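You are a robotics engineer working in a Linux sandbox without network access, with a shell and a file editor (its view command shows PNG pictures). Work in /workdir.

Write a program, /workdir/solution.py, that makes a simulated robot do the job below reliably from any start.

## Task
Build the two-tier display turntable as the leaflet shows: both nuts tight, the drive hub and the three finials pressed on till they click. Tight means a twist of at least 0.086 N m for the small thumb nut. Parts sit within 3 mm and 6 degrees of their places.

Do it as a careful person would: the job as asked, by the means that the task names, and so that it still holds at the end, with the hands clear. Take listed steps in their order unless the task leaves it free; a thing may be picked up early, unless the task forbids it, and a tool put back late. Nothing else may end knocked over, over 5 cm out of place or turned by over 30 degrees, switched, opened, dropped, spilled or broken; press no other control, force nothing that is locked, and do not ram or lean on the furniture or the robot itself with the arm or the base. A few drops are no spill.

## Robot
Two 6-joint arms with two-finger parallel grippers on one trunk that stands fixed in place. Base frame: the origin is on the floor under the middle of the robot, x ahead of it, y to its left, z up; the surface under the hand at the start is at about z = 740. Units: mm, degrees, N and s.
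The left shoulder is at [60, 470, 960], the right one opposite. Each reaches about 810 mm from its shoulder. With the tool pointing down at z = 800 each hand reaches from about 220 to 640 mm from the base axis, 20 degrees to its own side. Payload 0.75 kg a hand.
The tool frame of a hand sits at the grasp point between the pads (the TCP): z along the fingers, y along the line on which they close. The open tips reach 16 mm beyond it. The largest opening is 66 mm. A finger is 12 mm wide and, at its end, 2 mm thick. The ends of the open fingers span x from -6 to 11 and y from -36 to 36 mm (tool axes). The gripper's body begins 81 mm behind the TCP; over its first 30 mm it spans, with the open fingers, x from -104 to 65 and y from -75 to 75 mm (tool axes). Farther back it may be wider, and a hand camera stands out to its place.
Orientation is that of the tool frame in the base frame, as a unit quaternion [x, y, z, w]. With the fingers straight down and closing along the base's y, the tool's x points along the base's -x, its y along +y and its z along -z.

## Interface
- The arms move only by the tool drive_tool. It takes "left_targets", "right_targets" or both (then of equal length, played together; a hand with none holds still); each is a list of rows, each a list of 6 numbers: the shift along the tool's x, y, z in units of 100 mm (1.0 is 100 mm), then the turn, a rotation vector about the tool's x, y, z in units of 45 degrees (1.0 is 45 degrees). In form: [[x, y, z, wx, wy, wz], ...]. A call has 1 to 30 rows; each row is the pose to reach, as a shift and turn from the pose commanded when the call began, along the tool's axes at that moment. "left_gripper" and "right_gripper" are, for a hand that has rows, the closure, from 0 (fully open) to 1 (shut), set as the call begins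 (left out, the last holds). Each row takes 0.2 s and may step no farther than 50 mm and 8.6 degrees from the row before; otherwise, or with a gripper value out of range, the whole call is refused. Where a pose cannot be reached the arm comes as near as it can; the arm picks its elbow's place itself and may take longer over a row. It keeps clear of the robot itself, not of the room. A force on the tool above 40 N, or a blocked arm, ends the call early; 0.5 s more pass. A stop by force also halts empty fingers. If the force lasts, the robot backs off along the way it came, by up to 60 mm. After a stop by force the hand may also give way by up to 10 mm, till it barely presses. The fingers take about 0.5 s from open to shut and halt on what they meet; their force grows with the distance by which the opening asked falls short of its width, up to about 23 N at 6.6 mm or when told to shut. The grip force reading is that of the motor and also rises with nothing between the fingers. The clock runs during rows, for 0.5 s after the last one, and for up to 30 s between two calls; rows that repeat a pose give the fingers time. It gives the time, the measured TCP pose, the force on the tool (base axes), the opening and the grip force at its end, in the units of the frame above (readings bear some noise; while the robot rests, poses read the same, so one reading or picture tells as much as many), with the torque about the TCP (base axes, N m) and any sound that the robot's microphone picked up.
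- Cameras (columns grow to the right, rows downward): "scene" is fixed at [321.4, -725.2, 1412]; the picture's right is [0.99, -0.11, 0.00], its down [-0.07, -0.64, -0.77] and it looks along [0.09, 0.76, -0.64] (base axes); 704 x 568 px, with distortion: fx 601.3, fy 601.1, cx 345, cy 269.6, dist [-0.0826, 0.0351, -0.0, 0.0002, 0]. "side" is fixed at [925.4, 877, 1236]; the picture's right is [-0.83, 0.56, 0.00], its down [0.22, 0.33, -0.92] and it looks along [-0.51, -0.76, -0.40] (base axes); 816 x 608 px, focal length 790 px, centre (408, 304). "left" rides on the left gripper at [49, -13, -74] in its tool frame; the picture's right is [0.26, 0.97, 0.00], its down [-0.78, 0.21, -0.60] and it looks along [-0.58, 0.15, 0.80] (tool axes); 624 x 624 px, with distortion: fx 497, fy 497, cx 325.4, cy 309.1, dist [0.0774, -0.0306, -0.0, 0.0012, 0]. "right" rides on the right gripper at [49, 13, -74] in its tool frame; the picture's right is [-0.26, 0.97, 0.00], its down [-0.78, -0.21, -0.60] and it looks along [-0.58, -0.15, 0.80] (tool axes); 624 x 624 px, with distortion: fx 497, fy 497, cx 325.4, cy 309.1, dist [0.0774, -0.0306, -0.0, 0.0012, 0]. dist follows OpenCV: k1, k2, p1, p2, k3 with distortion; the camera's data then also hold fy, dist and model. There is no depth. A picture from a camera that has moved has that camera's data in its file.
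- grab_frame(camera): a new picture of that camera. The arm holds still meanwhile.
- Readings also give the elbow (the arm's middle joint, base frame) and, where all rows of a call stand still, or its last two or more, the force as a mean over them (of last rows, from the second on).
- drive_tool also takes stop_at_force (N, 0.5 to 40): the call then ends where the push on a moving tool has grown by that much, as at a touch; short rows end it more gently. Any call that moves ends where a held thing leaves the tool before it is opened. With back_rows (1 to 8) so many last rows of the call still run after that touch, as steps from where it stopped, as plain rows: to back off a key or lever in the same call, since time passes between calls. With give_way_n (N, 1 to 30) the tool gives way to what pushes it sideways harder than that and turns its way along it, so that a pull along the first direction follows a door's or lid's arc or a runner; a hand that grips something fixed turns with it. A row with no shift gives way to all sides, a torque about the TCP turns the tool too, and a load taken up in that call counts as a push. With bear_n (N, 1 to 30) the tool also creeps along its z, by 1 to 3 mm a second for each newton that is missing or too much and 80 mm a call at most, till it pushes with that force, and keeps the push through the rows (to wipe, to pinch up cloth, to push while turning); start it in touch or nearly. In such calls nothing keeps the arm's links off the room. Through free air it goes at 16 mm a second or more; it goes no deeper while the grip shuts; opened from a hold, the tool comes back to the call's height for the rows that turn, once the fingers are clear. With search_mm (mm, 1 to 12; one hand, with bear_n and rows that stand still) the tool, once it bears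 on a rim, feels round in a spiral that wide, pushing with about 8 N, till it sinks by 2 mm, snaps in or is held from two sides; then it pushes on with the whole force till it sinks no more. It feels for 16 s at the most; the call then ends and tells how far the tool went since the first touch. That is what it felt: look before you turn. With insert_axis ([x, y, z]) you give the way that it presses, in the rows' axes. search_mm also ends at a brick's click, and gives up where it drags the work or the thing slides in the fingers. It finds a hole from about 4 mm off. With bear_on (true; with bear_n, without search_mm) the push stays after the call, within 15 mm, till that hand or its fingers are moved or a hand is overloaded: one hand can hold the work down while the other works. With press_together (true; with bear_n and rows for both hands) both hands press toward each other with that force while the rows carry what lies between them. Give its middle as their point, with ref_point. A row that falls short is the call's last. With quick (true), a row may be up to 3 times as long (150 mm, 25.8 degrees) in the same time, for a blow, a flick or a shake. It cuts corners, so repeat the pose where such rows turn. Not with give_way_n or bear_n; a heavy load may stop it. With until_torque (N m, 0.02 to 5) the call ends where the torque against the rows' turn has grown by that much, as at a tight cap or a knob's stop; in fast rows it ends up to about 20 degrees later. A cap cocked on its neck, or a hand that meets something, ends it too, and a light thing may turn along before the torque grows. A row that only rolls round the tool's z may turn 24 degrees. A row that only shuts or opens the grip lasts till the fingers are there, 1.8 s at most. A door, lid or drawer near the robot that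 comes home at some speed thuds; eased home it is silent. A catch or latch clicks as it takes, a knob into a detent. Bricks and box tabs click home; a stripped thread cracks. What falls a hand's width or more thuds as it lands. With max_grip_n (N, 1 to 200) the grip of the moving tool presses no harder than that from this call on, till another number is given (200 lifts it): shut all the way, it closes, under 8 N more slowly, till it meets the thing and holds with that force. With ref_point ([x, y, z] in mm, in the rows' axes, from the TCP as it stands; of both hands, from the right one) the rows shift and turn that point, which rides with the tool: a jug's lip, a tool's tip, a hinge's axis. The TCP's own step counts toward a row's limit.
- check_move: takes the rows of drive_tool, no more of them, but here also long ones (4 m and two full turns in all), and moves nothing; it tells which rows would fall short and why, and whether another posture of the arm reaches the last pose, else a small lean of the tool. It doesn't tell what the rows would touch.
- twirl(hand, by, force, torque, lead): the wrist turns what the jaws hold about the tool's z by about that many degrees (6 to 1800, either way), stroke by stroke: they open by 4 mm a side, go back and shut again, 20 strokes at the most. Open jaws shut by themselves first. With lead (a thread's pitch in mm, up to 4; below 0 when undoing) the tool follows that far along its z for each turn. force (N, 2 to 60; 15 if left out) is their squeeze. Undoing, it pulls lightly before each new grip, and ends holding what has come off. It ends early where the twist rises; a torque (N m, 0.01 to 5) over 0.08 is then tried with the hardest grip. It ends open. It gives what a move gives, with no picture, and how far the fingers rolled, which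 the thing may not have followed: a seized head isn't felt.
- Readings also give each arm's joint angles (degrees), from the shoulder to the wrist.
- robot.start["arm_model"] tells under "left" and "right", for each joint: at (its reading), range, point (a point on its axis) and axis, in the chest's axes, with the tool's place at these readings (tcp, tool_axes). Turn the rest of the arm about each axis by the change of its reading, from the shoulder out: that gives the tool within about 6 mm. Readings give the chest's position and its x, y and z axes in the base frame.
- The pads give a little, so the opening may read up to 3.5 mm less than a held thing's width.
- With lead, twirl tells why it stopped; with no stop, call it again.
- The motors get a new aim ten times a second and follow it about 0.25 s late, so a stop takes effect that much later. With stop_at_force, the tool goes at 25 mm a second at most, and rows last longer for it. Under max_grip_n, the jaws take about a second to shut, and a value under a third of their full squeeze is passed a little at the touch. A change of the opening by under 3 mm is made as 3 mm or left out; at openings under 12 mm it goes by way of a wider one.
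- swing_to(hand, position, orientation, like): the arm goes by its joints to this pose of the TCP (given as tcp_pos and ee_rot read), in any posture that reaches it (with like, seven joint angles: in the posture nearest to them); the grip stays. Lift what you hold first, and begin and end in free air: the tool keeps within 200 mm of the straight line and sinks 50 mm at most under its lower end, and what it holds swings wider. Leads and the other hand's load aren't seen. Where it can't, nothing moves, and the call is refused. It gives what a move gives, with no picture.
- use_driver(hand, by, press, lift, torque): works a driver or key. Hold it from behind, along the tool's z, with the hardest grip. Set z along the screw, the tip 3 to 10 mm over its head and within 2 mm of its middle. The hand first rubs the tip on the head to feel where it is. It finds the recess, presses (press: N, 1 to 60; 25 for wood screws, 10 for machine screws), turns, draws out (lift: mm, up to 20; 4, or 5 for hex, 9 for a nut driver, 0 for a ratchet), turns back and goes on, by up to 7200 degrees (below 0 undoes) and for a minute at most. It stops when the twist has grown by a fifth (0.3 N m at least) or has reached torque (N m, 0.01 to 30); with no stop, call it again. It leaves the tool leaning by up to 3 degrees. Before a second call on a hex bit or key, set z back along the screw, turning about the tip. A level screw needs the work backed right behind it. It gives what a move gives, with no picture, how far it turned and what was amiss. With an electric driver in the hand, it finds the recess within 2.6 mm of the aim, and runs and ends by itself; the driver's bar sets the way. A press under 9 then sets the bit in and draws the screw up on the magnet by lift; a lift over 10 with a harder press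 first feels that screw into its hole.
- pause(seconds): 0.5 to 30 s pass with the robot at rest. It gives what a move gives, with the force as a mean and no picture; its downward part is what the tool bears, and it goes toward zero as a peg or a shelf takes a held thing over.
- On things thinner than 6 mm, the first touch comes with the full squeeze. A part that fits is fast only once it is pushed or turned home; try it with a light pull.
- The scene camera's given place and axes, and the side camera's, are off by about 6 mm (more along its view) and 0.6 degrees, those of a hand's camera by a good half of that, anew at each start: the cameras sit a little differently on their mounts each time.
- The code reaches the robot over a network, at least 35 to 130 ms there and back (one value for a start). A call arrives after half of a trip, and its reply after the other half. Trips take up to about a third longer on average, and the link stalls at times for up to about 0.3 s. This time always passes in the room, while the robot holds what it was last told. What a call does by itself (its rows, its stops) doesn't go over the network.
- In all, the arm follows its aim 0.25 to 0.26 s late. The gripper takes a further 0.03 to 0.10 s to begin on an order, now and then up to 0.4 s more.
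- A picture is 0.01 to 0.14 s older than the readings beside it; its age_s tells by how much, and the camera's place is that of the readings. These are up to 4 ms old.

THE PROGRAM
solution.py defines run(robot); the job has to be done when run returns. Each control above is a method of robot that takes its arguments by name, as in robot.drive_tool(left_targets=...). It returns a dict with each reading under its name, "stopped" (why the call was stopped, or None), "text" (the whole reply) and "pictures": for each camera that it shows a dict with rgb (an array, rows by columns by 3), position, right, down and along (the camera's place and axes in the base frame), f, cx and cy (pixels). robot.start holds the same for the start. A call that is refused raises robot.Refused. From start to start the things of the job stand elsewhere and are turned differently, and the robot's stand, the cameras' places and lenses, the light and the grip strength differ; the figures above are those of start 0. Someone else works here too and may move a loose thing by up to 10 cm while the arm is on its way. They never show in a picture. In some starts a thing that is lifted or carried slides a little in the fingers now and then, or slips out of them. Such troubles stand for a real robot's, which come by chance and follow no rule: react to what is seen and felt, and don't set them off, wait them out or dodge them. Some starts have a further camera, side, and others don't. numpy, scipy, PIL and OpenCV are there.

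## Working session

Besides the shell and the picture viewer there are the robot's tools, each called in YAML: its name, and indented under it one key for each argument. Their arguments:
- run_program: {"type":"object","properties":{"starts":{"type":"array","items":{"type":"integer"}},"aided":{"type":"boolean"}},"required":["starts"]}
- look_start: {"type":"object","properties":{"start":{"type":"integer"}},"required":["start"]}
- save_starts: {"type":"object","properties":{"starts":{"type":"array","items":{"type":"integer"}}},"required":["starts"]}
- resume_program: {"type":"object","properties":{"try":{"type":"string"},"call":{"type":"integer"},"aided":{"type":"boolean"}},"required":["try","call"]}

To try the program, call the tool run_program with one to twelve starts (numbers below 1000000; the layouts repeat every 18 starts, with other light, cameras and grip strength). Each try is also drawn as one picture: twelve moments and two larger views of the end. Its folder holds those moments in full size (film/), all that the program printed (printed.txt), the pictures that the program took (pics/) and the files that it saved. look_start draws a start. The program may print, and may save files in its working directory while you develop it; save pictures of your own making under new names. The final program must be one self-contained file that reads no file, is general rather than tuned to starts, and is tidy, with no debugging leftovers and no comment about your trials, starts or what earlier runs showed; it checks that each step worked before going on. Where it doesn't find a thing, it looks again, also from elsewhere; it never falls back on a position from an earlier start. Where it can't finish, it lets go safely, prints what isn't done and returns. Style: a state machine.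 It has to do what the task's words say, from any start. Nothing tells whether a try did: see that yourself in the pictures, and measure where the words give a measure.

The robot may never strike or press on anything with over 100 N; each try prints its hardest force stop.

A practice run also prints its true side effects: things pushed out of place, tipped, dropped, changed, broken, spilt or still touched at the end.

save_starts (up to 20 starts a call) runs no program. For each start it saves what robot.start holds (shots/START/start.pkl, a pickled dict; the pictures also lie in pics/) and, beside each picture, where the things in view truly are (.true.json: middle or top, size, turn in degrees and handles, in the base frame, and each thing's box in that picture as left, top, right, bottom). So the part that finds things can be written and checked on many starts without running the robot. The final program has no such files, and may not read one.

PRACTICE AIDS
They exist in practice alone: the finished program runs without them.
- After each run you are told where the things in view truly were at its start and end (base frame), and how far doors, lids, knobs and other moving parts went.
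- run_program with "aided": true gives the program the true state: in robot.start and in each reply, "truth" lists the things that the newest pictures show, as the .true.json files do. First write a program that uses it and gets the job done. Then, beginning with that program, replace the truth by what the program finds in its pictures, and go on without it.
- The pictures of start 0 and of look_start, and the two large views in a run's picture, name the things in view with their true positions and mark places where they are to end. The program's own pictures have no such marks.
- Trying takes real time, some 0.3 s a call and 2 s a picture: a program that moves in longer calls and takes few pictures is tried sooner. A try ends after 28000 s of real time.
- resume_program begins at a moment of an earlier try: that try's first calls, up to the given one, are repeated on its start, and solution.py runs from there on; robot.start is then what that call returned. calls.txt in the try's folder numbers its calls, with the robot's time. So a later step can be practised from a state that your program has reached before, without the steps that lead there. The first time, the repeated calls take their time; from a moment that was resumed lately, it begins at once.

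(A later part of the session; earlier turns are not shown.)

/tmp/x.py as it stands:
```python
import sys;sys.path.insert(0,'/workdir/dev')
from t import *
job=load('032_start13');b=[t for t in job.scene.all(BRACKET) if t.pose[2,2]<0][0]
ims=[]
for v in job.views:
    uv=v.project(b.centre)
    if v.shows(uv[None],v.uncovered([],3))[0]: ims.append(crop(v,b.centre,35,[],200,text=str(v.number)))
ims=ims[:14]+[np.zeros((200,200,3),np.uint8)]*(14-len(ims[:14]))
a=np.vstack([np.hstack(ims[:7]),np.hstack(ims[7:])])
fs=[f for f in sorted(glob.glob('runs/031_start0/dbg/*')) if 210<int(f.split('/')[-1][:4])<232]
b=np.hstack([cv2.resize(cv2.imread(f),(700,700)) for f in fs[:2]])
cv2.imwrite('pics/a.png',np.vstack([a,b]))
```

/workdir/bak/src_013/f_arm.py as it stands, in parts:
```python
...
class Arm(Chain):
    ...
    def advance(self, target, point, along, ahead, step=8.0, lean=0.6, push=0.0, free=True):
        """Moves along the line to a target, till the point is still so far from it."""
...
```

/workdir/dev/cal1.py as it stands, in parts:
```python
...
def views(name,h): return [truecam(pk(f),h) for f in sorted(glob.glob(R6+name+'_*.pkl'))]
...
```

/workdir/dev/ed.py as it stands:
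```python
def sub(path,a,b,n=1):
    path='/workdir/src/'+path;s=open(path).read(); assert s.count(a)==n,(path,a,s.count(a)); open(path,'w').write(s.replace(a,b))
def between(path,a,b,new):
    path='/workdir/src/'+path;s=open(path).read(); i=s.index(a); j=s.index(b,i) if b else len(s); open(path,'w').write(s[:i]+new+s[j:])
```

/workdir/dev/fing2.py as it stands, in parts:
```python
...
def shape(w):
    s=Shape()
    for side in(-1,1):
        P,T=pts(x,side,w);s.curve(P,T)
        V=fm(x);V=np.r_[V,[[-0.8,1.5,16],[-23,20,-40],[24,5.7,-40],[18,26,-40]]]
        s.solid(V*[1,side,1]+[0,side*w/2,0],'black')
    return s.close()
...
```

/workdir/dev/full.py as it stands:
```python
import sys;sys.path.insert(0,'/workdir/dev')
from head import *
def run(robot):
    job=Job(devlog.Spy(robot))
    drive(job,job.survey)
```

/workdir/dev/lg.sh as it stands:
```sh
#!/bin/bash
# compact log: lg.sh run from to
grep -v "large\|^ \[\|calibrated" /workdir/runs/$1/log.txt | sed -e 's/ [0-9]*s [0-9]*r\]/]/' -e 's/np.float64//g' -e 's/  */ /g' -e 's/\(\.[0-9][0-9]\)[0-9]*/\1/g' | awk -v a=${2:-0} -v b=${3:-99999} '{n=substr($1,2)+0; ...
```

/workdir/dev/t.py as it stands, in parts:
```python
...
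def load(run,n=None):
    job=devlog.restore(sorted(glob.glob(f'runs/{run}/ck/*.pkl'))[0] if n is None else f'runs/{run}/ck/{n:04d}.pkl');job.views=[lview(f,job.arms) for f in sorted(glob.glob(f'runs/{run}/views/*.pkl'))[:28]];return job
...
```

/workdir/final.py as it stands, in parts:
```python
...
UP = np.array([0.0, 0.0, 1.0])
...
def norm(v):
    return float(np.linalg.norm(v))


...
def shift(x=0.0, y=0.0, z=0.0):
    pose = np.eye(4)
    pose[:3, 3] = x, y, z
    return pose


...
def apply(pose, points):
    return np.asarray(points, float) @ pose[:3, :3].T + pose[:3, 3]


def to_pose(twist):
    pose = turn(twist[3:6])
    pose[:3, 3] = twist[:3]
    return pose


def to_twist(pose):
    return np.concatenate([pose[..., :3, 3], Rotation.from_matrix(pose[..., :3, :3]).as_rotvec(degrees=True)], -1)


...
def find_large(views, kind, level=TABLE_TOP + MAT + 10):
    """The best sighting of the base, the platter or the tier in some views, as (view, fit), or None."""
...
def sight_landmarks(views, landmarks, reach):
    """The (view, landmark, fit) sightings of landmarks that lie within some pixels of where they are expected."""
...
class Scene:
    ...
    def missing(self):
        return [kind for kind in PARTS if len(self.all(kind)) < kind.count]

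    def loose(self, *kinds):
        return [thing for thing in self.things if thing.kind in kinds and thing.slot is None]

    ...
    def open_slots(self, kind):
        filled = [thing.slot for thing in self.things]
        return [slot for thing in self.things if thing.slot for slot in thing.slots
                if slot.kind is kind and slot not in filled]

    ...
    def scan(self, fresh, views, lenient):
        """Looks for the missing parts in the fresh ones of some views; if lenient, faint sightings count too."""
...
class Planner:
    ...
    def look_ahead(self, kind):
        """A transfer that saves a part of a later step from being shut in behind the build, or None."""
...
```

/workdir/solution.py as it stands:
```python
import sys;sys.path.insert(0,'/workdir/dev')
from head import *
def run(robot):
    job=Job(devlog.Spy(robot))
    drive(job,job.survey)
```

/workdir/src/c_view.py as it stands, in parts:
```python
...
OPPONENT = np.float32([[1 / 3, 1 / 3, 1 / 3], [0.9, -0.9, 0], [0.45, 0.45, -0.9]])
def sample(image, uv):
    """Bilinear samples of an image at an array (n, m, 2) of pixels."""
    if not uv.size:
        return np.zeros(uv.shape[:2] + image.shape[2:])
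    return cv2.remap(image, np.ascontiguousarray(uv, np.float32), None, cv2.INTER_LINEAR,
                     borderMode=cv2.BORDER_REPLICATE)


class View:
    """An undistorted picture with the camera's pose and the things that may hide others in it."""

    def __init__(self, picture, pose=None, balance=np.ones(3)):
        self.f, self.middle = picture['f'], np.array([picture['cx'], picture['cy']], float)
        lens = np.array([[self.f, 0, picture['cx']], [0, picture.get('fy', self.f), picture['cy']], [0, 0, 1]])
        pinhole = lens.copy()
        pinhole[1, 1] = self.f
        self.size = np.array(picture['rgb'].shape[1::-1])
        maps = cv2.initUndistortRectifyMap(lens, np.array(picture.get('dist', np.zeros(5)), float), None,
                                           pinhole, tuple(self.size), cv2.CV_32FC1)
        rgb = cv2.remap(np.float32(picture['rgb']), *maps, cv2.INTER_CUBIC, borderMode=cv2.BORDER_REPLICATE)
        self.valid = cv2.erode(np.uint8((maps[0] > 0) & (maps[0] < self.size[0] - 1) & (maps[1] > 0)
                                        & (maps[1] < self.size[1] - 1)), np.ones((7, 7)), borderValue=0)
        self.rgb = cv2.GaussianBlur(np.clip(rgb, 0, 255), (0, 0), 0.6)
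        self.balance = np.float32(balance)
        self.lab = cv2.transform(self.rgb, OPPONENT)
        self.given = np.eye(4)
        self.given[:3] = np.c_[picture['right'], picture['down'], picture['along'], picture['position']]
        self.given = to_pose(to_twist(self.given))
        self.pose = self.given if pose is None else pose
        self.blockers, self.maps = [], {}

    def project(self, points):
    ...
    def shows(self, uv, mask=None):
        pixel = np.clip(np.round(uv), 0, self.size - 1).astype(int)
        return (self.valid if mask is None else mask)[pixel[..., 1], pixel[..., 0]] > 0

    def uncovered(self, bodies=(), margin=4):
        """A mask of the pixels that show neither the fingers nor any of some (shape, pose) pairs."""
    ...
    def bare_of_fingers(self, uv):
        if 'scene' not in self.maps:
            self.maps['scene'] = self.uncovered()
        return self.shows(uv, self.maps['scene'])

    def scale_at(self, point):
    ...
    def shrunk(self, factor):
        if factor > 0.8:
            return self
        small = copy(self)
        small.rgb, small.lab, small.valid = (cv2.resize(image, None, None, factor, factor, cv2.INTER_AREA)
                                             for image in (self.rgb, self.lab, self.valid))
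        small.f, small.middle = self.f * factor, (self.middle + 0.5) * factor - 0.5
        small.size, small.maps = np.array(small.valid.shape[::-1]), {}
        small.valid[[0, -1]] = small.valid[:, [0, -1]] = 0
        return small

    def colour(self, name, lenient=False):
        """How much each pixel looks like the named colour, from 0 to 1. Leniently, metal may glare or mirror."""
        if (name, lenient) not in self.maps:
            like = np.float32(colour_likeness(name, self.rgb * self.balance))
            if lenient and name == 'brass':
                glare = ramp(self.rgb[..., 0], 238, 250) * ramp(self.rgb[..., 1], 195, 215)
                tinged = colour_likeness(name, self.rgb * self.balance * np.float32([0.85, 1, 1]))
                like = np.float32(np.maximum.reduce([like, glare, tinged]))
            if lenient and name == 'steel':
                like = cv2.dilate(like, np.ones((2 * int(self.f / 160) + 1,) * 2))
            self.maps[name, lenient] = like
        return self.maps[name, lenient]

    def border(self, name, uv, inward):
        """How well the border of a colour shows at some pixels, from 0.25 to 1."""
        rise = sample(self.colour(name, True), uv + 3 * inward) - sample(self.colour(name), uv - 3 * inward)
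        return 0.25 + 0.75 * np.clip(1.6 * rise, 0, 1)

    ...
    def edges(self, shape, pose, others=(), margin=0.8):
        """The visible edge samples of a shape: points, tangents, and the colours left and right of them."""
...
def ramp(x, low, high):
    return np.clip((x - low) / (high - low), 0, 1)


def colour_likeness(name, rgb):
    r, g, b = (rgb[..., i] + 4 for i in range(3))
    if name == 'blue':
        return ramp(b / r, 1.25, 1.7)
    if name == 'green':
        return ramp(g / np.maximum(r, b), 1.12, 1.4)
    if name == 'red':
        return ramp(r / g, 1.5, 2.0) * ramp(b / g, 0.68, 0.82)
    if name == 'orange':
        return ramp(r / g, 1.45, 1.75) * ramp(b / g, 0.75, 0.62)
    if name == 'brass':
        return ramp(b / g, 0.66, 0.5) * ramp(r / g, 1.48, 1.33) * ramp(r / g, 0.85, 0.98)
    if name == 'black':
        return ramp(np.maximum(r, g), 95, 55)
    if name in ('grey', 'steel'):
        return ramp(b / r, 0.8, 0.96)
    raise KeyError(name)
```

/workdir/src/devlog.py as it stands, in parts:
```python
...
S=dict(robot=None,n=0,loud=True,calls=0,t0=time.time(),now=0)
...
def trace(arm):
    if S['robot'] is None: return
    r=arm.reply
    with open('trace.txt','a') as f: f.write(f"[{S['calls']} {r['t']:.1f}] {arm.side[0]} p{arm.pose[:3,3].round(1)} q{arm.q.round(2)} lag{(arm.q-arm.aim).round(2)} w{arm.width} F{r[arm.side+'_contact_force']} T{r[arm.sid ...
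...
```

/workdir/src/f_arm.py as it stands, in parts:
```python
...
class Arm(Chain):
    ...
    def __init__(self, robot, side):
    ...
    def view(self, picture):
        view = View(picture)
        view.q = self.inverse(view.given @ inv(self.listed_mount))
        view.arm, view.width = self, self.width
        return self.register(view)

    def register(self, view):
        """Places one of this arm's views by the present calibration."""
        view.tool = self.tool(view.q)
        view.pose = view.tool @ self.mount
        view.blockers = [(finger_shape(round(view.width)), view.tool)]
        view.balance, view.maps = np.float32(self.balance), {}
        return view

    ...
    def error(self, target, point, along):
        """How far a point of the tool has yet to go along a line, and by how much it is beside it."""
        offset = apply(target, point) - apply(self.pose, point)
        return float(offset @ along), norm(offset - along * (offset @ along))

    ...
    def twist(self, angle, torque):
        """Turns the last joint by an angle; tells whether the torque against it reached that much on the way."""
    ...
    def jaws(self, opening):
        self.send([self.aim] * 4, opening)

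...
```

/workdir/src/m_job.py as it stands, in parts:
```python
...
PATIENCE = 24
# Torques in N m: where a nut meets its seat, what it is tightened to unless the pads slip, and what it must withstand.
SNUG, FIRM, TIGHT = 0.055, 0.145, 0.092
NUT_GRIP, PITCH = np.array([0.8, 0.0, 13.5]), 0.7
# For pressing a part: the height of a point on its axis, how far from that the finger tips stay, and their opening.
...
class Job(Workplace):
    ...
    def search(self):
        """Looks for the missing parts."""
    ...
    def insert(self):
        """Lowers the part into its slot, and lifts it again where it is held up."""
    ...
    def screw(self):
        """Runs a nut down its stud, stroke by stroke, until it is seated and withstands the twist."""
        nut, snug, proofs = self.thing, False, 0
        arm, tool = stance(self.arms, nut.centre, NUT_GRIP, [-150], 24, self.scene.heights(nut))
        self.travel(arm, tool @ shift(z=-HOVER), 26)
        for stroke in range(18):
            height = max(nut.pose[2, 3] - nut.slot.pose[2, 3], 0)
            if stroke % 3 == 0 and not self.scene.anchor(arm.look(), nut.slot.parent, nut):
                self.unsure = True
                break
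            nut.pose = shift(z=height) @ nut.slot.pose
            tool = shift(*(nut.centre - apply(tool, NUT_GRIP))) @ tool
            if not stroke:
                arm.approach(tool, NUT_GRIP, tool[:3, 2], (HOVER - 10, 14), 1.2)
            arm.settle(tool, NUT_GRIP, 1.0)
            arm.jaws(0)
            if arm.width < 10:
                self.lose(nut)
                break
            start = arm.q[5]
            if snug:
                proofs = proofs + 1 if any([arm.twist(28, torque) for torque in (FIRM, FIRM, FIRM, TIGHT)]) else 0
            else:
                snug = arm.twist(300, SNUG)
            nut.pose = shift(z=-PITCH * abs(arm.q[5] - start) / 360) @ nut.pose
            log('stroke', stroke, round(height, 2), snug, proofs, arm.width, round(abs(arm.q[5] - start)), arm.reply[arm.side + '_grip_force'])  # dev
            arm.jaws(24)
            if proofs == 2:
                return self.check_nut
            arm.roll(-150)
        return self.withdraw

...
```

```bash
cd /workdir && cat src/i_spot.py
```

```text
from h_find import *  # dev

# ---------------------------------------------------------------------------
# Finding small parts by their colour and telling how they lie
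# ---------------------------------------------------------------------------

PATCH_AREAS = {'green': (150, 3500), 'blue': (150, 3000), 'red': (150, 1100), 'orange': (70, 900),
               'brass': (45, 900), 'grey': (50, 420), 'steel': (380, 1400)}
SMALL_KINDS = (MOTOR, BRACKET, HUB, CRADLED, ROLLER, NUT, FINIAL, STANDING, PILLAR)


def patches(view, colour, level, mask):
    """The middles of the patches of a colour that, at that level, have about a part's size."""
    shown = np.uint8(view.colour(colour) > 0.55) & mask
    if colour in ('grey', 'steel'):
        shown &= view.lab[..., 0] > 70
    shown = cv2.morphologyEx(cv2.morphologyEx(shown, cv2.MORPH_OPEN, np.ones((2, 2))), cv2.MORPH_CLOSE, np.ones((5, 5)))
    found = []
    for outline in cv2.findContours(shown, cv2.RETR_EXTERNAL, cv2.CHAIN_APPROX_SIMPLE)[0]:
        hull = cv2.moments(cv2.convexHull(outline))
        if hull['m00'] > 25:
            middle = np.array([hull['m10'], hull['m01']]) / hull['m00']
            point = view.on_level(middle, level)
            low, high = PATCH_AREAS[colour]
            if low < hull['m00'] / view.scale_at(point)**2 < high and norm(point - view.pose[:3, 3]) < 620:
                found.append(middle)
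    return found


def overlap(view, kind, pose, others=()):
    """How well the picture's colours around a part agree with its outline, from 0 to 1."""
    if kind is PILLAR and abs(pose[2, 2]) > 0.7:
        return 0.8
    shape, centre = kind.shape, apply(pose, kind.shape.painted)
    span = np.linspace(-1, 1, 32) * ((12 if kind.colour == 'grey' else shape.radius) + 2) * view.scale_at(centre)
    uv = view.project(centre) + np.stack(np.meshgrid(span, span), -1)
    like, maybe = (sample(view.colour(kind.colour, lenient), uv).ravel() for lenient in (False, True))
    uv = uv.reshape(-1, 2)
    rays = view.rays(uv)
    distance, which = shape.cast(apply(inv(pose), view.pose[:3, 3]), rays @ pose[:3, :3])
    hit = np.isfinite(distance)
    painted = hit & (np.array(shape.colours) != '')[which]
    other = view.depth(rays, list(others), 1.0)
    counts = view.bare_of_fingers(uv) & np.where(hit, painted & (other > distance - 2), np.isinf(other))
    if (painted & counts).sum() < 15:
        return 0.0
    inside, outside = maybe[counts & painted], like[counts & ~painted]
    return float(inside.sum() / (len(inside) + outside.sum()))


def explained(view, kind, pose, others=()):
    """The share of the picture's edges within a part's outline that are the part's own."""
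    centre = apply(pose, kind.shape.centre)
    span = np.arange(-1, 1, 1 / 24) * (kind.shape.radius + 1) * view.scale_at(centre)
    uv = view.project(centre) + np.stack(np.meshgrid(span, span), -1)
    change = sum((sample(view.lab, uv + step) - sample(view.lab, uv - step))**2 for step in np.eye(2)).sum(2).ravel()
    change /= (sample(view.lab, uv)[..., 0].ravel() + 30)**2
    uv = uv.reshape(-1, 2)
    rays = view.rays(uv)
    distance = view.depth(rays, [(kind.shape, pose)], 0.7)
    inside = (distance < view.depth(rays, view.blockers + list(others), 1.5))
    own = view.locate(view.edges(kind.shape, pose, others), pose)[0]
    if not len(own) or not inside.any():
        return 0.0
    weight = (change / (change + 0.08**2))[inside]**2
    return float(weight @ np.exp(-0.5 * (KDTree(own).query(uv[inside])[0] / 2)**2) / weight.sum())


def on_ground(pose, sideways=8, up=3.0, tilt=0.7, turned=20):
    return doubt(pose, [sideways, sideways, up, tilt, tilt, turned])


def refine(view, kind, pose, reach, others=(), tilt=0.7, up=3.0):
    """Fits a part that lies within some mm of a pose; the score also counts its colour."""
    scale = view.scale_at(apply(pose, kind.shape.centre))
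    factor = min(1, 1.6 / scale)
    coarse, stiffness = view.shrunk(factor), on_ground(pose, 2 * reach + 4, up, tilt)
    start = coarse.slide(kind.shape, pose, 2 * np.ceil(reach * coarse.f / view.f * scale / 2), others)[0]
    ray = apply(start, kind.shape.centre) - view.pose[:3, 3]
    start = shift(*(ray * (pose[2, 3] - start[2, 3]) / ray[2])) @ start
    fit = coarse.fit(kind.shape, start, stiffness, (3, 2, 1.3), others)
    fit = view.fit(kind.shape, fit.pose, stiffness, (2.5, 1.5, 1.2), others, start)
    fit.score *= overlap(view, kind, fit.pose, others)**0.7
    return fit


def identify(view, kind, locate, others=()):
    """Fits of a kind of part to a patch of its colour: lying as usual, and in any way that fits better.

    locate gives the place of the patch from its height over the part's bottom.
    """
    coarse, options = view.shrunk(min(1, 1.4 / view.scale_at(locate(10)))), []
    for rest in kind.rests:
        upright, scored, fits = abs(rest[2, 2]) > 0.99, [], []
        middle = apply(rest, kind.shape.painted)
        for yaw in range(0, max(kind.period, 1) if upright else 360, 15):
            start = shift(*locate(middle[2])) @ rz(yaw) @ shift(*-middle) @ rest
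            scored.append(coarse.slide(kind.shape, start, 8 if kind is MOTOR else 4, others))
        for pose, _ in sorted(scored, key=lambda option: -option[1])[:3]:
            fits.append(refine(view, kind, placed(pose, [*pose[:2, 3], start[2, 3]]), 3, others))
            fits[-1].rank = fits[-1].score * explained(coarse, kind, fits[-1].pose, others)
        options.append(max(fits, key=lambda fit: fit.rank))
    rivals = sorted((fit for fit in options[1:] if fit.rank > options[0].rank), key=lambda fit: -fit.rank)
    return options[:1] + rivals[:2]


def triangulate(views, colour, point, alike):
    """Where the patches of a colour meet that show near a point in several views."""
    rows, values = [0.05 * np.eye(3)], [0.05 * point]
    for view in views:
        found = np.reshape(patches(view, colour, point[2], view.uncovered(alike, 3)), (-1, 2))
        apart = np.linalg.norm(found - view.project(point), axis=1) / view.scale_at(point)
        if apart.min(initial=np.inf) < 30:
            ray = view.rays(found)[apart.argmin()]
            rows.append(np.eye(3) - np.outer(ray, ray))
            values.append(rows[-1] @ view.pose[:3, 3])
    return np.linalg.lstsq(np.concatenate(rows), np.concatenate(values), rcond=None)[0]


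def in_sight(view, kind, pose, others=()):
    """Whether most of a part lies in the picture, clear of the fingers, and enough of it is not hidden."""
    corners = apply(pose, kind.shape.corners[::len(kind.shape.corners) // 24 + 1])
    points = 0.9 * corners + 0.1 * corners.mean(0)
    return (apply(inv(view.pose), corners)[:, 2].min() > 20 and view.sees(points).mean() > 0.75
            and view.sees(points, others).mean() > 0.4)


def merge(kind, pose, fits, stiffness):
    """The pose that agrees best with a first one and with fits from several views."""
    slop = np.diag(np.repeat([0.8, 0.3], 3)**2)
    twists = [to_twist(inv(pose) @ kind.nearest(fit.pose, pose)) for fit in fits]
    weights = [inv(inv(fit.information) + slop) * fit.score for fit in fits]
    trust = np.ones(len(fits))
    for _ in range(5):
        change = np.linalg.solve(stiffness + sum(t * w for t, w in zip(trust, weights)),
                                 sum(t * w @ twist for t, w, twist in zip(trust, weights, twists)))
        trust = [1 / (1 + (twist - change) @ w @ (twist - change) / 6) for w, twist in zip(weights, twists)]
    return pose @ to_pose(change)


def confirm(views, kind, pose, others=(), tilt=0.7, reach=7):
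    """A part's fit to all the views that should show it."""
    centre = apply(pose, kind.shape.centre)
    views = [view for view in views if view.scale_at(centre) > 0.85 and in_sight(view, kind, pose, others)]
    views = sorted(views, key=lambda view: -view.scale_at(centre))[:5]
    if not views:
        return Fit(pose, 0.0, 0, None)
    fits = [refine(view, kind, pose, reach, others, tilt, 6) for view in views]
    best = sorted(zip(fits, views), key=lambda pair: -pair[0].score)[:3]
    shares = [explained(view.shrunk(1.4 / view.scale_at(centre)), kind, fit.pose, others) for fit, view in best]
    found = Fit(merge(kind, pose, fits, on_ground(pose, 20, 6, 20)), np.mean([fit.score for fit, _ in best]), 0, None)
    found.rank = found.score * np.sqrt(np.mean(shares))
    return found


def fit_held(view, kind, pose):
    """Fits a part between the fingers, where it may have slid or swivelled. Its distance shows poorly."""
    scale, shape, fits = view.scale_at(apply(view.tool, TIP)), copy(kind.shape), []
    coarse, fine, pivot = view.shrunk(1.5 / scale), view.shrunk(3.5 / scale), view.tool @ shift(*TIP - 4 * UP)
    shape.colours = [colour.replace('brass', '') for colour in shape.colours]
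    for pitch in (0, 0, -10, 10, -25, 25):
        guess = start = pivot @ ry(pitch) @ inv(pivot) @ pose
        stiffness = doubt(start, [6, 0.7, 6, 1.5, 3, 3], pivot)
        if fits:
            guess = coarse.slide(kind.shape, start, 8)[0]
            guess = coarse.fit(kind.shape, guess, stiffness, (3, 2, 1.3), (), start).pose
        fits.append(fine.fit(shape, guess, stiffness, (3.5, 2.5, 1.5, 1.2)[bool(fits):], (), start))
        fits[-1].rank -= np.dot(kind.miss(fits[-1].pose, pose), (0.015, 0.01))
        if len(fits) > 1 and max(fit.rank for fit in fits) > 0.55:
            break
    best = max(fits, key=lambda fit: fit.rank)
    centre = apply(best.pose, shape.centre)
    ray, moved = unit(centre - view.pose[:3, 3]), centre - apply(pose, shape.centre)
    likely = 0.5 + shape.radius / 20 + norm(np.cross(moved, ray))
    best.pose = shift(*(np.clip(moved @ ray, -likely, likely) - moved @ ray) * ray) @ best.pose
    dump('held', view, kind.name, pose, best.pose, best.score)  # dev
    show(view, [(kind.shape, best.pose)], f'held {best.score:.2f}')  # dev
    return best
```

```bash
cd /workdir && export OMP_NUM_THREADS=1 && cat > dev/mem.py <<'EOF'
from t import *
import resource
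peak=lambda:resource.getrusage(0).ru_maxrss//1024
run=sys.argv[1];devlog.S['loud']=False
print('import',peak())
job=load(run);views=job.views;sc=job.scene;old=[t for t in sc.things if t.kind in PARTS]
print('views',peak());t0=time.time()
f=[find_large(views[:12],k) for k in (BASE,TIER)];print('large',peak(),round(time.time()-t0))
s=sight_landmarks(views,sc.all(BASE)+sc.all(TIER),90);print('sight',peak(),round(time.time()-t0),len(s))
sc.things=sc.all(BASE)+sc.all(TIER)
sc.scan(views,views,True);print('scan',peak(),round(time.time()-t0),'missing',[k.name for k in sc.missing()],'max shift',round(max(min(norm(o.centre-t.centre) for o in old if o.kind is t.kind) for t in sc.things if t.kind in PARTS),1))
job.planner.look_ahead(MOTOR) or job.planner.advance(sc.loose(MOTOR),sc.open_slots(MOTOR));print('plan',peak(),round(time.time()-t0))
EOF
python dev/mem.py 042_start31
python - <<'EOF'
import sys;sys.path.insert(0,'dev')
from ed import *
sub('c_view.py','''    """An undistorted picture with the camera's pose and the things that may hide others in it."""
''','''    """An undistorted picture with the camera's pose and the things that may hide others in it.

    To save memory, the images derived from it are kept only for the views that were used last.
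    """
''')
sub('c_view.py','''        self.rgb = cv2.GaussianBlur(np.clip(rgb, 0, 255), (0, 0), 0.6)
        self.balance = np.float32(balance)
        self.lab = cv2.transform(self.rgb, OPPONENT)
''','''        self.packed = np.uint16(256 * cv2.GaussianBlur(np.clip(rgb, 0, 255), (0, 0), 0.6))
''')
sub('c_view.py',"def __init__(self, picture, pose=None, balance=np.ones(3)):","def __init__(self, picture):")
sub('c_view.py','''        self.given = to_pose(to_twist(self.given))
        self.pose = self.given if pose is None else pose
        self.blockers, self.maps = [], {}
''','''        self.pose = self.given = to_pose(to_twist(self.given))
        self.blockers, self.bare, self.balance = [], None, (1, 1, 1)

    @property
    def rgb(self):
        return self.packed * np.float32(1 / 256)

    @property
    @lru_cache(maxsize=8)
    def lab(self):
        return cv2.transform(self.rgb, OPPONENT)
''')
sub('c_view.py','''        if 'scene' not in self.maps:
            self.maps['scene'] = self.uncovered()
        return self.shows(uv, self.maps['scene'])
''','''        if self.bare is None:
            self.bare = self.uncovered()
        return self.shows(uv, self.bare)
''')
sub('c_view.py','''        small.rgb, small.lab, small.valid = (cv2.resize(image, None, None, factor, factor, cv2.INTER_AREA)
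                                             for image in (self.rgb, self.lab, self.valid))
''','''        small.packed, small.valid = (cv2.resize(image, None, None, factor, factor, cv2.INTER_AREA)
                                     for image in (self.packed, self.valid))
''')
sub('c_view.py',"small.size, small.maps = np.array(small.valid.shape[::-1]), {}","small.size, small.bare = np.array(small.valid.shape[::-1]), None")
between('c_view.py',"        if (name, lenient) not in self.maps:","\n    def border",'''        return self.colour_map(name, lenient and name in ('brass', 'steel'), self.balance)

    @lru_cache(maxsize=24)
    def colour_map(self, name, lenient, balance):
        if not lenient:
            return np.float32(colour_likeness(name, self.rgb, balance))
        like, rgb = self.colour(name), self.rgb
        if name == 'steel':
            return cv2.dilate(like, np.ones((2 * int(self.f / 160) + 1,) * 2))
        glare = ramp(rgb[..., 0], 238, 250) * ramp(rgb[..., 1], 195, 215)
        tinged = colour_likeness(name, rgb, np.multiply(balance, [0.85, 1, 1]))
        return np.float32(np.maximum.reduce([like, glare, tinged]))
''')
sub('c_view.py','''def colour_likeness(name, rgb):
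    r, g, b = (rgb[..., i] + 4 for i in range(3))''','''def colour_likeness(name, rgb, balance):
    r, g, b = (rgb[..., i] * np.float32(balance[i]) + 4 for i in range(3))''')
sub('f_arm.py',"view.balance, view.maps = np.float32(self.balance), {}","view.balance, view.bare = tuple(self.balance), None")
EOF
grep -n "colour_likeness\|View(" src/*.py | cut -c1-140; python dev/mem.py 042_start31
```

```text
import 97
views 381
large 394 5
sight 571 9 24
scan 650 28 missing [] max shift 0.6
plan 778 32
src/c_view.py:104:            return np.float32(colour_likeness(name, self.rgb, balance))
src/c_view.py:109:        tinged = colour_likeness(name, rgb, np.multiply(balance, [0.85, 1, 1]))
src/c_view.py:265:def colour_likeness(name, rgb, balance):
src/f_arm.py:78:        view = View(picture)
import 97
views 202
large 251 4
sight 397 8 24
scan 397 28 missing [] max shift 0.8
plan 450 31
```

```bash
cd /workdir && export OMP_NUM_THREADS=1 && python - <<'EOF'
import sys;sys.path.insert(0,'dev')
from ed import *
between('c_view.py',"        rows = np.arange(0, len(uv), len(uv) // 200 + 1)\n","        centre = apply(pose, edges.points.mean(0))",'''        chosen, score = np.arange(0, len(uv), len(uv) // 200 + 1), 0
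        for rows in np.array_split(chosen, min(len(moves) // 1000 + 1, 8)):
            grid = uv[rows, None] + moves
            a, b = (sample(self.lab, grid + 2 * side * normal[rows, None]) for side in (-1, 1))
            contrast = np.linalg.norm(b - a, axis=2) / (0.5 * (a + b)[..., 0] + 30)
            quality = contrast**2 / (contrast**2 + 0.12**2)
            for name, sign in edges.signs.items():
                inward = (sign[:, None] * normal)[rows, None]
                quality *= np.where(sign[rows, None], self.border(name, grid, inward), 1)
            score += quality.sum(0) / len(chosen)
''')
EOF
python dev/mem.py 042_start31; sed -n 95,175p src/g_world.py; bash dev/lg.sh 042_start31 860 900 | cut -c1-170 | head -30;  bash dev/lg.sh 042_start32 380 425 | cut -c1-200 | head -30
```

```text
import 97
views 201
large 250 4
sight 286 8 24
scan 330 27 missing [] max shift 0.8
plan 438 31
        """The nearest point of the mat's level that lies so far inside the work area."""
        return apply(self.base, [*np.clip(self.local(point), WORK_AREA[0] + margin, WORK_AREA[1] - margin), -PLATE])

    def covers(self, point):
        return norm((self.within(point) - point)[:2]) < 1


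class Heights:
    """The height of the scene over each square millimetre, also with all things grown sideways."""

    def __init__(self, things, ground, hollow=None):
        self.map, self.floor = ground.map.copy(), ground.floor
        if hollow is not None:
            centre = np.clip(hollow.centre[:2] - MAP_CORNER, 0, MAP_SIZE - 1).astype(int)
            level = min(self.map[tuple(centre)], self.floor)
            disc = cv2.circle(np.zeros(MAP_SIZE, np.uint8), centre[::-1].tolist(), 50, 1, -1)
            self.map[(disc > 0) & (self.map == np.float32(level))] = min(hollow.bottom, level)
        for thing in things:
            cells, heights = thing.relief()
            self.map[cells] = np.maximum(self.map[cells], heights)
        self.grown = {0: self.map}
        self.lowest_view = self.floor + (70 if things else 125)

    def under(self, points, margin=0):
        if margin not in self.grown:
            disc = cv2.getStructuringElement(cv2.MORPH_ELLIPSE if margin < 9 else cv2.MORPH_RECT,
                                             (2 * margin + 1,) * 2)
            self.grown[margin] = cv2.dilate(self.map, disc)
        cell = np.clip(points[..., :2] - MAP_CORNER + 0.5, 0, MAP_SIZE - 1).astype(int)
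        return self.grown[margin][cell[..., 0], cell[..., 1]]

    def gap(self, poses, points, margin):
        """For each pose, how far the lowest of some points stays above the grown scene."""
        points = points @ poses[..., :3, :3].swapaxes(-1, -2) + poses[..., None, :3, 3]
        return (points[..., 2] - self.under(points, margin)).min(-1)

    def free_spots(self, radius):
        """The points of a grid that have nothing standing within a radius."""
        room = cv2.distanceTransform(np.uint8(self.map < self.floor + 1), cv2.DIST_L2, 5)
        return 5 * np.argwhere(room[::5, ::5] > radius) + MAP_CORNER

    def hand_gap(self, poses, opening, spare=0):
        tips, fingers, body = hand_points(round(opening))
        return np.minimum.reduce([self.gap(poses, tips, 1 + spare), self.gap(poses, fingers, 3 + spare) - 1,
                                  self.gap(poses, body, 6 + spare) - 3])


def route(arm, goal, heights, opening, load=None):
    """Joint angles that lead to a pose over everything in the way; load are points of a held part."""
    start, end = np.clip(arm.q, JOINT_LOW, JOINT_HIGH), arm.joints(goal)

    def raised(q, height):
        pose = arm.tool(q)
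        pose[2, 3] = max(pose[2, 3], height)
        inward = unit((arm.shoulder - pose[:3, 3]) * [1, 1, 0])
        for _ in range(40):
            if arm.joints(pose)[2] >= JOINT_LOW[2]:
                break
            pose[:3, 3] += 2 * inward
        return np.clip(arm.joints(pose), JOINT_LOW, JOINT_HIGH)

    def gaps(qs):
        poses = arm.tool(qs)
        lowest_parts = TIP[None] if load is None else load
        depth = (poses[:, 2, :3] @ lowest_parts.T).min(1) + poses[:, 2, 3] - heights.floor
        return np.minimum.reduce([heights.hand_gap(poses, opening, 12), heights.gap(poses, lowest_parts, 13),
                                  depth - STRAY_HEIGHT + 10])

    lowest = min(arm.pose[2, 3], goal[2, 3])
    for height in np.arange(lowest, 1100, 12):
        corners = [raised(start, height), raised(end, height)]
        if gaps(np.linspace(*corners, 50)).min() > 14:
            break
    return corners + [end]


def viewpoints(arm, target, distance, heights):
    """The reachable tool poses from which the camera looks at a point from that far."""
    poses = np.array([rz(a) @ ry(b) @ TOOL_DOWN for a in range(0, 360, 15) for b in range(-40, 41, 8)])
    poses[:, :3, 3] = target - poses[:, :3, :3] @ apply(arm.mount, distance * UP)
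    poses = poses[(arm.room(poses) > 4) & (poses[:, 2, 3] > heights.lowest_view)]
[861] anchor base 0.65 1333 [-0.25 -0.01 -0.01 -0.12 0.17 -0.08]
[861] gauge hub 0.62 307 [0.03 0.02 0.28] [0.03 0.11 0.57]
[863] relocate platter 0.74 215 [-0.08 0.4 0.63 -0.06 0. -0. ]
 step 32.0 [32.89 1.27]; step 21.1 [21.47 0.58];
[866] relocate platter 0.71 206 [-0.38 -0.46 -0.07 0. 0.06 0.05]
 creep 0.0 [13.34 0.63]; creep 0 [5.21 1.21]; creep 0 [-0.63 1.34];
[869] grip at [-0.63 1.34]
[870] gripped 29.2 30
[874] REPLY drive_tool stopped in row 1 (left hand): the held thing left the tool; the commanded pose is now the measured one ['stopped in row 1 (left
[874] RECOVER
[876] LOSE platter [577. 604. 799.]
[883] anchor base 0.66 2199 [ 0.38 0.11 0.25 -0.02 0.01 0.08]
[883] gauge hub 0.69 285 [ 0.16 -0.03 0.58] [ 0.06 -0.09 0.95]
[883] gauge bracket 0.62 99 [0.06 0.02 0.16] [-0.27 -0.12 0.15]
[883] gauge bracket 0.7 137 [-0.04 -0.17 -0.28] [0.12 0. 0.85]
[883] gauge bracket 0.63 62 [-0.19 -0.22 -0.27] [ 0.08 -0.26 0.31]
[883] gauge bracket 0.61 133 [ 0.05 0.11 -0.54] [ 0.02 0.27 -0.05]
[883] gauge roller 0.86 71 [ 0.05 0.32 -0.1 ] [-0.96 0.38 -0. ]
[883] gauge roller 0.62 71 [-0.07 0.04 0.16] [ 0.59 -0.17 0. ]
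[883] gauge roller 0.75 65 [0.46 0.28 0.95] [ 0.24 -0.61 0. ]
[883] gauge roller 0.0 0 [0. 0. 0.] [-0. 0. 0.]
[885] anchor base 0.61 2417 [-0.56 -0. 0.49 -0.04 -0.15 -0.03]
[885] gauge roller 0.83 65 [0.11 0.27 0.16] [-0.05 0.18 -0. ]
[887] yaw 0.07 135 55.5 72.0 0.81
[887] found platter [575. 603. 768.] [-3. 3. 97.]
[887] plan platter [575. 603. 768.] left to [542. 241. 805.] True costs 0.1 0.0 tilt 4
[889] anchor base 0.64 1733 [ 0.78 -0.06 0.64 0.05 -0.18 0. ]
[889] gauge hub 0.63 305 [ 0.01 -0.13 -0.01] [ 0.32 -0.21 0.93]
[891] relocate platter 0.74 214 [ 0.28 0.18 -0.14 -0.3 -0.11 0.18]
 step 32.0 [31.27 0.46]; step 21.1 [21.2 0.47];
[382] anchor base 0.75 485 [ 0.03 0.01 0.24 -0.18 -0.13 -0.06]
[385] REPLY drive_tool stopped in row 5 (left hand): the torque grew by the amount asked; the commanded pose is now the measured one ['stopped in row 
[390] REPLY drive_tool stopped in row 7 (left hand): the held thing left the tool; the commanded pose is now the measured one ['stopped in row 7 (left
[390] RECOVER
[396] anchor base 0.69 1253 [ 0.54 0.09 0.03 -0.04 0.02 -0.18]
[398] anchor base 0.74 527 [ 0.51 0.06 0.01 -0.13 -0.11 0.03]
 step 32.0 [32.33 0.6 ]; step 14 [14.29 1.73]; again [13.91 1.27]; again [13.99 0.17];
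[409] REPLY drive_tool stopped in row 3 (left hand): the torque grew by the amount asked; the commanded pose is now the measured one ['stopped in row 
[410] stroke 0 1.25 True 0 13.9 8 29.9
[419] REPLY drive_tool stopped in row 4 (left hand): the torque grew by the amount asked; the commanded pose is now the measured one ['stopped in row 
[422] REPLY drive_tool stopped in row 3 (left hand): the torque grew by the amount asked; the commanded pose is now the measured one ['stopped in row 
[425] REPLY drive_tool stopped in row 3 (left hand): the torque grew by the amount asked; the commanded pose is now the measured one ['stopped in row 
```

```bash
cd /workdir && awk -F'[][ ]' '{n=$2+0} n>=376&&n<=394' runs/042_start32/trace.txt | sed -e 's/  */ /g' | cut -c1-150; grep -h "stroke" runs/042_*/log.txt | grep True | awk '{printf "%s/%s/%s ", $8,$9,$10}'; echo; python - <<'EOF'
import re,glob,numpy as np
for d in sorted(glob.glob('/workdir/runs/042_*')):
    try: L=open(d+'/log.txt').read();T=open(d+'/trace.txt').read().splitlines()
    except: continue
    tr={int(l[1:].split()[0]):(np.array(re.search(r'p\[(.*?)\]',l)[1].split(),float),float(re.search(r' w([\d.]+)',l)[1])) for l in T}
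    out=[]
    for m in re.finditer(r'\[(\d+) .*?\] stroke \d+ \S+ True [12]',L):
        n=int(m[1]);k=n
        while tr.get(k-1,(0,0))[1]<20: k-=1
        out.append((tr[n][0]-tr[k][0]).round(1).tolist())
    print(d[-7:],out)
EOF
```

```text
[376 817.1] l p[458.9 279.4 803.1] q[ 24.53 31.15 96.74 3.1 51.84 140.32] lag[-0. 1.35 0.28 0.01 -0.03 0.14] w13.9 F[-0.4, -0.8, -0.2] T[0.1, -0.17, 0
[377 819.1] l p[458.8 279.4 803.1] q[ 24.49 31.16 96.74 3.22 51.85 140.21] lag[-0.05 1.35 0.27 0.17 -0.02 -0.26] w13.9 F[-0.2, -0.3, 0.1] T[-0.08, -0.
[378 820.3] l p[458.8 279.4 803.1] q[ 24.5 31.16 96.74 3.21 51.85 139.19] lag[-0.04 1.36 0.27 0.15 -0.01 26.72] w13.9 F[1.4, -1.1, 0.4] T[-0.02, 0.01,
[379 821.3] l p[458.8 279.4 803.1] q[ 24.48 31.16 96.74 3.27 51.85 139.42] lag[-0.04 1.35 0.28 0.11 -0.03 0.07] w13.9 F[3.0, -0.7, -0.1] T[0.12, 0.07,
[380 822.9] l p[458.7 279.2 803.1] q[ 24.46 31.16 96.74 3.41 51.85 139.32] lag[-0.05 1.35 0.28 0.24 -0.02 -0.03] w23.9 F[0.3, -0.6, -0.9] T[0.03, -0.1
[381 824.0] l p[458.5 279.5 803.1] q[ 24.47 31.16 96.74 3.31 51.93 149.8 ] lag[-0. 1.35 0.28 -0.06 0.05 -0.2 ] w23.9 F[0.4, 0.8, -1.4] T[-0.11, -0.05,
[383 826.3] l p[458.5 279.5 803.1] q[ 24.47 31.16 96.74 3.31 51.93 149.8 ] lag[-0. 1.35 0.28 -0.06 0.05 -0.2 ] w13.9 F[-1.4, 1.3, 0.2] T[-0.05, -0.25,
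[384 827.3] l p[458.5 279.5 803.1] q[ 24.46 31.16 96.74 3.32 51.93 149.73] lag[-0.02 1.35 0.28 0.06 -0.03 -0.23] w13.9 F[-0.1, -0.3, -0.5] T[0.08, -0.
[385 829.9] l p[458.8 278.5 803.1] q[ 24.56 31.16 96.74 3.31 51.74 135.72] lag[ 0.08 1.35 0.28 0.05 -0.21 13.76] w13.9 F[0.6, -0.6, 0.2] T[0.01, 0.05,
[386 830.9] l p[458.8 278.6 803.1] q[ 24.52 31.15 96.75 3.4 51.75 135.91] lag[-0.05 1.34 0.28 0.13 -0.02 0.03] w13.6 F[1.2, -0.7, -0.8] T[0.18, 0.1, 0
[387 831.9] l p[458.8 278.6 803.1] q[ 24.5 31.15 96.75 3.46 51.75 135.89] lag[-0.03 1.35 0.28 0.11 -0.03 -0.17] w13.6 F[0.0, -1.1, 1.1] T[-0.03, -0.16
[388 834.5] l p[457.8 275.1 803.2] q[ 24.79 31.15 96.72 3.98 51.62 108.69] lag[ 0.25 1.36 0.25 0.62 -0.15 0.63] w13.3 F[3.3, -3.5, -1.0] T[0.02, -0.11
[389 835.4] l p[457.8 275. 803.2] q[ 24.79 31.15 96.72 3.99 51.62 108.91] lag[-0.01 1.35 0.27 0.05 -0.03 0.05] w13.3 F[2.6, -1.3, -0.3] T[0.05, 0.04, 
[390 838.4] l p[453.7 269.8 803.9] q[25.38 31.04 96.76 4.68 52.03 81.21] lag[0.58 1.24 0.32 0.74 0.38 0.35] w0.0 F[-2.6, 1.1, 0.6] T[-0.09, -0.24, -0.
[391 839.4] l p[453.5 269.9 803.9] q[25.37 31.05 96.75 4.68 52.13 81.21] lag[-0.02 1.36 0.26 0.05 0.08 -0.16] w0.0 F[0.7, -0.4, -1.0] T[0.14, 0.11, -0
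[392 840.4] l p[453.1 269.9 804.4] q[25.38 31.05 96.65 4.69 52.43 81.21] lag[ 0.1 2.09 0.5 0.18 0.12 -0.15] w0.0 F[-4.5, 2.5, -4.5] T[-0.15, -0.18, 0.
[393 841.3] l p[454. 270.8 816.2] q[25.36 29.78 96.15 4.3 54.21 81.3 ] lag[ 0.17 2.55 0.51 -0.11 0.04 -0.22] w0.0 F[-2.8, 0.0, -5.4] T[-0.15, -0.16, 0
[394 842.4] l p[453.7 271.5 845.4] q[25.24 26.44 95.39 4.37 57.96 81.61] lag[ 0.17 2.27 1. -0.3 -0.56 0.02] w0.0 F[-2.9, 0.7, -6.1] T[-0.03, -0.25, -0
0/14.0/92 1/14.0/40 2/14.4/49 0/14.0/73 1/13.7/45 2/14.0/45 0/13.9/90 1/13.9/37 2/13.9/39 0/13.9/71 1/13.9/10 0/13.9/8 1/13.9/19 2/13.9/19 0/14.6/101 1/14.4/48 2/14.6/14 0/13.8/95 1/13.9/43 2/13.9/44 0/14.0/87 1/14.0/63 2/14.0/66 0/14.0/91 1/13.6/41 2/14.0/36 0/14.0/59 1/14.0/72 2/14.0/78 0/13.6/64 1/14.0/60 2/14.0/61 0/13.7/101 1/14.0/44 2/13.7/79 0/14.0/65 1/14.0/37 2/14.0/39 0/13.9/80 1/13.9/35 2/13.9/34 0/13.6/96 1/13.9/94 2/13.6/64 Traceback (most recent call last):
  File "<stdin>", line 10, in <module>
KeyError: 306
```

```bash
cd /workdir && export OMP_NUM_THREADS=1 && python - <<'EOF'
import sys;sys.path.insert(0,'dev')
from ed import *
between('m_job.py',"# Torques in N m","NUT_GRIP, PITCH",'''# Strokes on a nut in one grip, as an angle and the torque in N m that ends them: to run it down, and to tighten it.
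TIGHT = 0.092
RUN_DOWN, TIGHTEN = [(300, 0.055)], [(28, TIGHT), (28, 0.145), (28, 0.145)]
''')
sub('m_job.py','''        """Runs a nut down its stud, stroke by stroke, until it is seated and withstands the twist."""
        nut, snug, proofs = self.thing, False, 0
''','''        """Runs a nut down its stud until it is seated and has withstood the twist in three more grips.

        Pads that slip roll off the nut sideways, so the hand grips anew when it has strayed.
        """
        nut, stalls = self.thing, 0
''')
between('m_job.py',"            start = arm.q[5]\n","                return self.check_nut",'''            start, gripped = arm.q[5], arm.pose
            stalled = [arm.twist(*stroke) for stroke in (TIGHTEN if stalls else RUN_DOWN)
                       if arm.error(gripped, NUT_GRIP, UP)[1] < 2]
            stalls = stalls + 1 if any(stalled) else 0
            nut.pose = shift(z=-PITCH * abs(arm.q[5] - start) / 360) @ nut.pose
            log('stroke', grips, round(height, 2), stalls > 0, stalls, arm.width, round(abs(arm.q[5] - start)), ''.join('-S'[s] for s in stalled), arm.reply[arm.side + '_grip_force'])  # dev
            arm.jaws(24)
            if stalls == 4:
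''')
sub('m_job.py',"for stroke in range(18):","for grips in range(20):")
sub('m_job.py',"if stroke % 3 == 0 and","if grips % 3 == 0 and")
sub('m_job.py',"            if not stroke:\n","            if not grips:\n")
EOF
sed -n '/def screw/,/def check_nut/p' src/m_job.py; python dev/build.py /tmp/x.py; cp dev/full.py solution.py
```

```text
    def screw(self):
        """Runs a nut down its stud until it is seated and has withstood the twist in three more grips.

        Pads that slip roll off the nut sideways, so the hand grips anew when it has strayed.
        """
        nut, stalls = self.thing, 0
        arm, tool = stance(self.arms, nut.centre, NUT_GRIP, [-150], 24, self.scene.heights(nut))
        self.travel(arm, tool @ shift(z=-HOVER), 26)
        for grips in range(20):
            height = max(nut.pose[2, 3] - nut.slot.pose[2, 3], 0)
            if grips % 3 == 0 and not self.scene.anchor(arm.look(), nut.slot.parent, nut):
                self.unsure = True
                break
            nut.pose = shift(z=height) @ nut.slot.pose
            tool = shift(*(nut.centre - apply(tool, NUT_GRIP))) @ tool
            if not grips:
                arm.approach(tool, NUT_GRIP, tool[:3, 2], (HOVER - 10, 14), 1.2)
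            arm.settle(tool, NUT_GRIP, 1.0)
            arm.jaws(0)
            if arm.width < 10:
                self.lose(nut)
                break
            start, gripped = arm.q[5], arm.pose
            stalled = [arm.twist(*stroke) for stroke in (TIGHTEN if stalls else RUN_DOWN)
                       if arm.error(gripped, NUT_GRIP, UP)[1] < 2]
            stalls = stalls + 1 if any(stalled) else 0
            nut.pose = shift(z=-PITCH * abs(arm.q[5] - start) / 360) @ nut.pose
            log('stroke', grips, round(height, 2), stalls > 0, stalls, arm.width, round(abs(arm.q[5] - start)), ''.join('-S'[s] for s in stalled), arm.reply[arm.side + '_grip_force'])  # dev
            arm.jaws(24)
            if stalls == 4:
                return self.check_nut
            arm.roll(-150)
        return self.withdraw

    def check_nut(self):
unused: []
undefined: []
2745 lines
```

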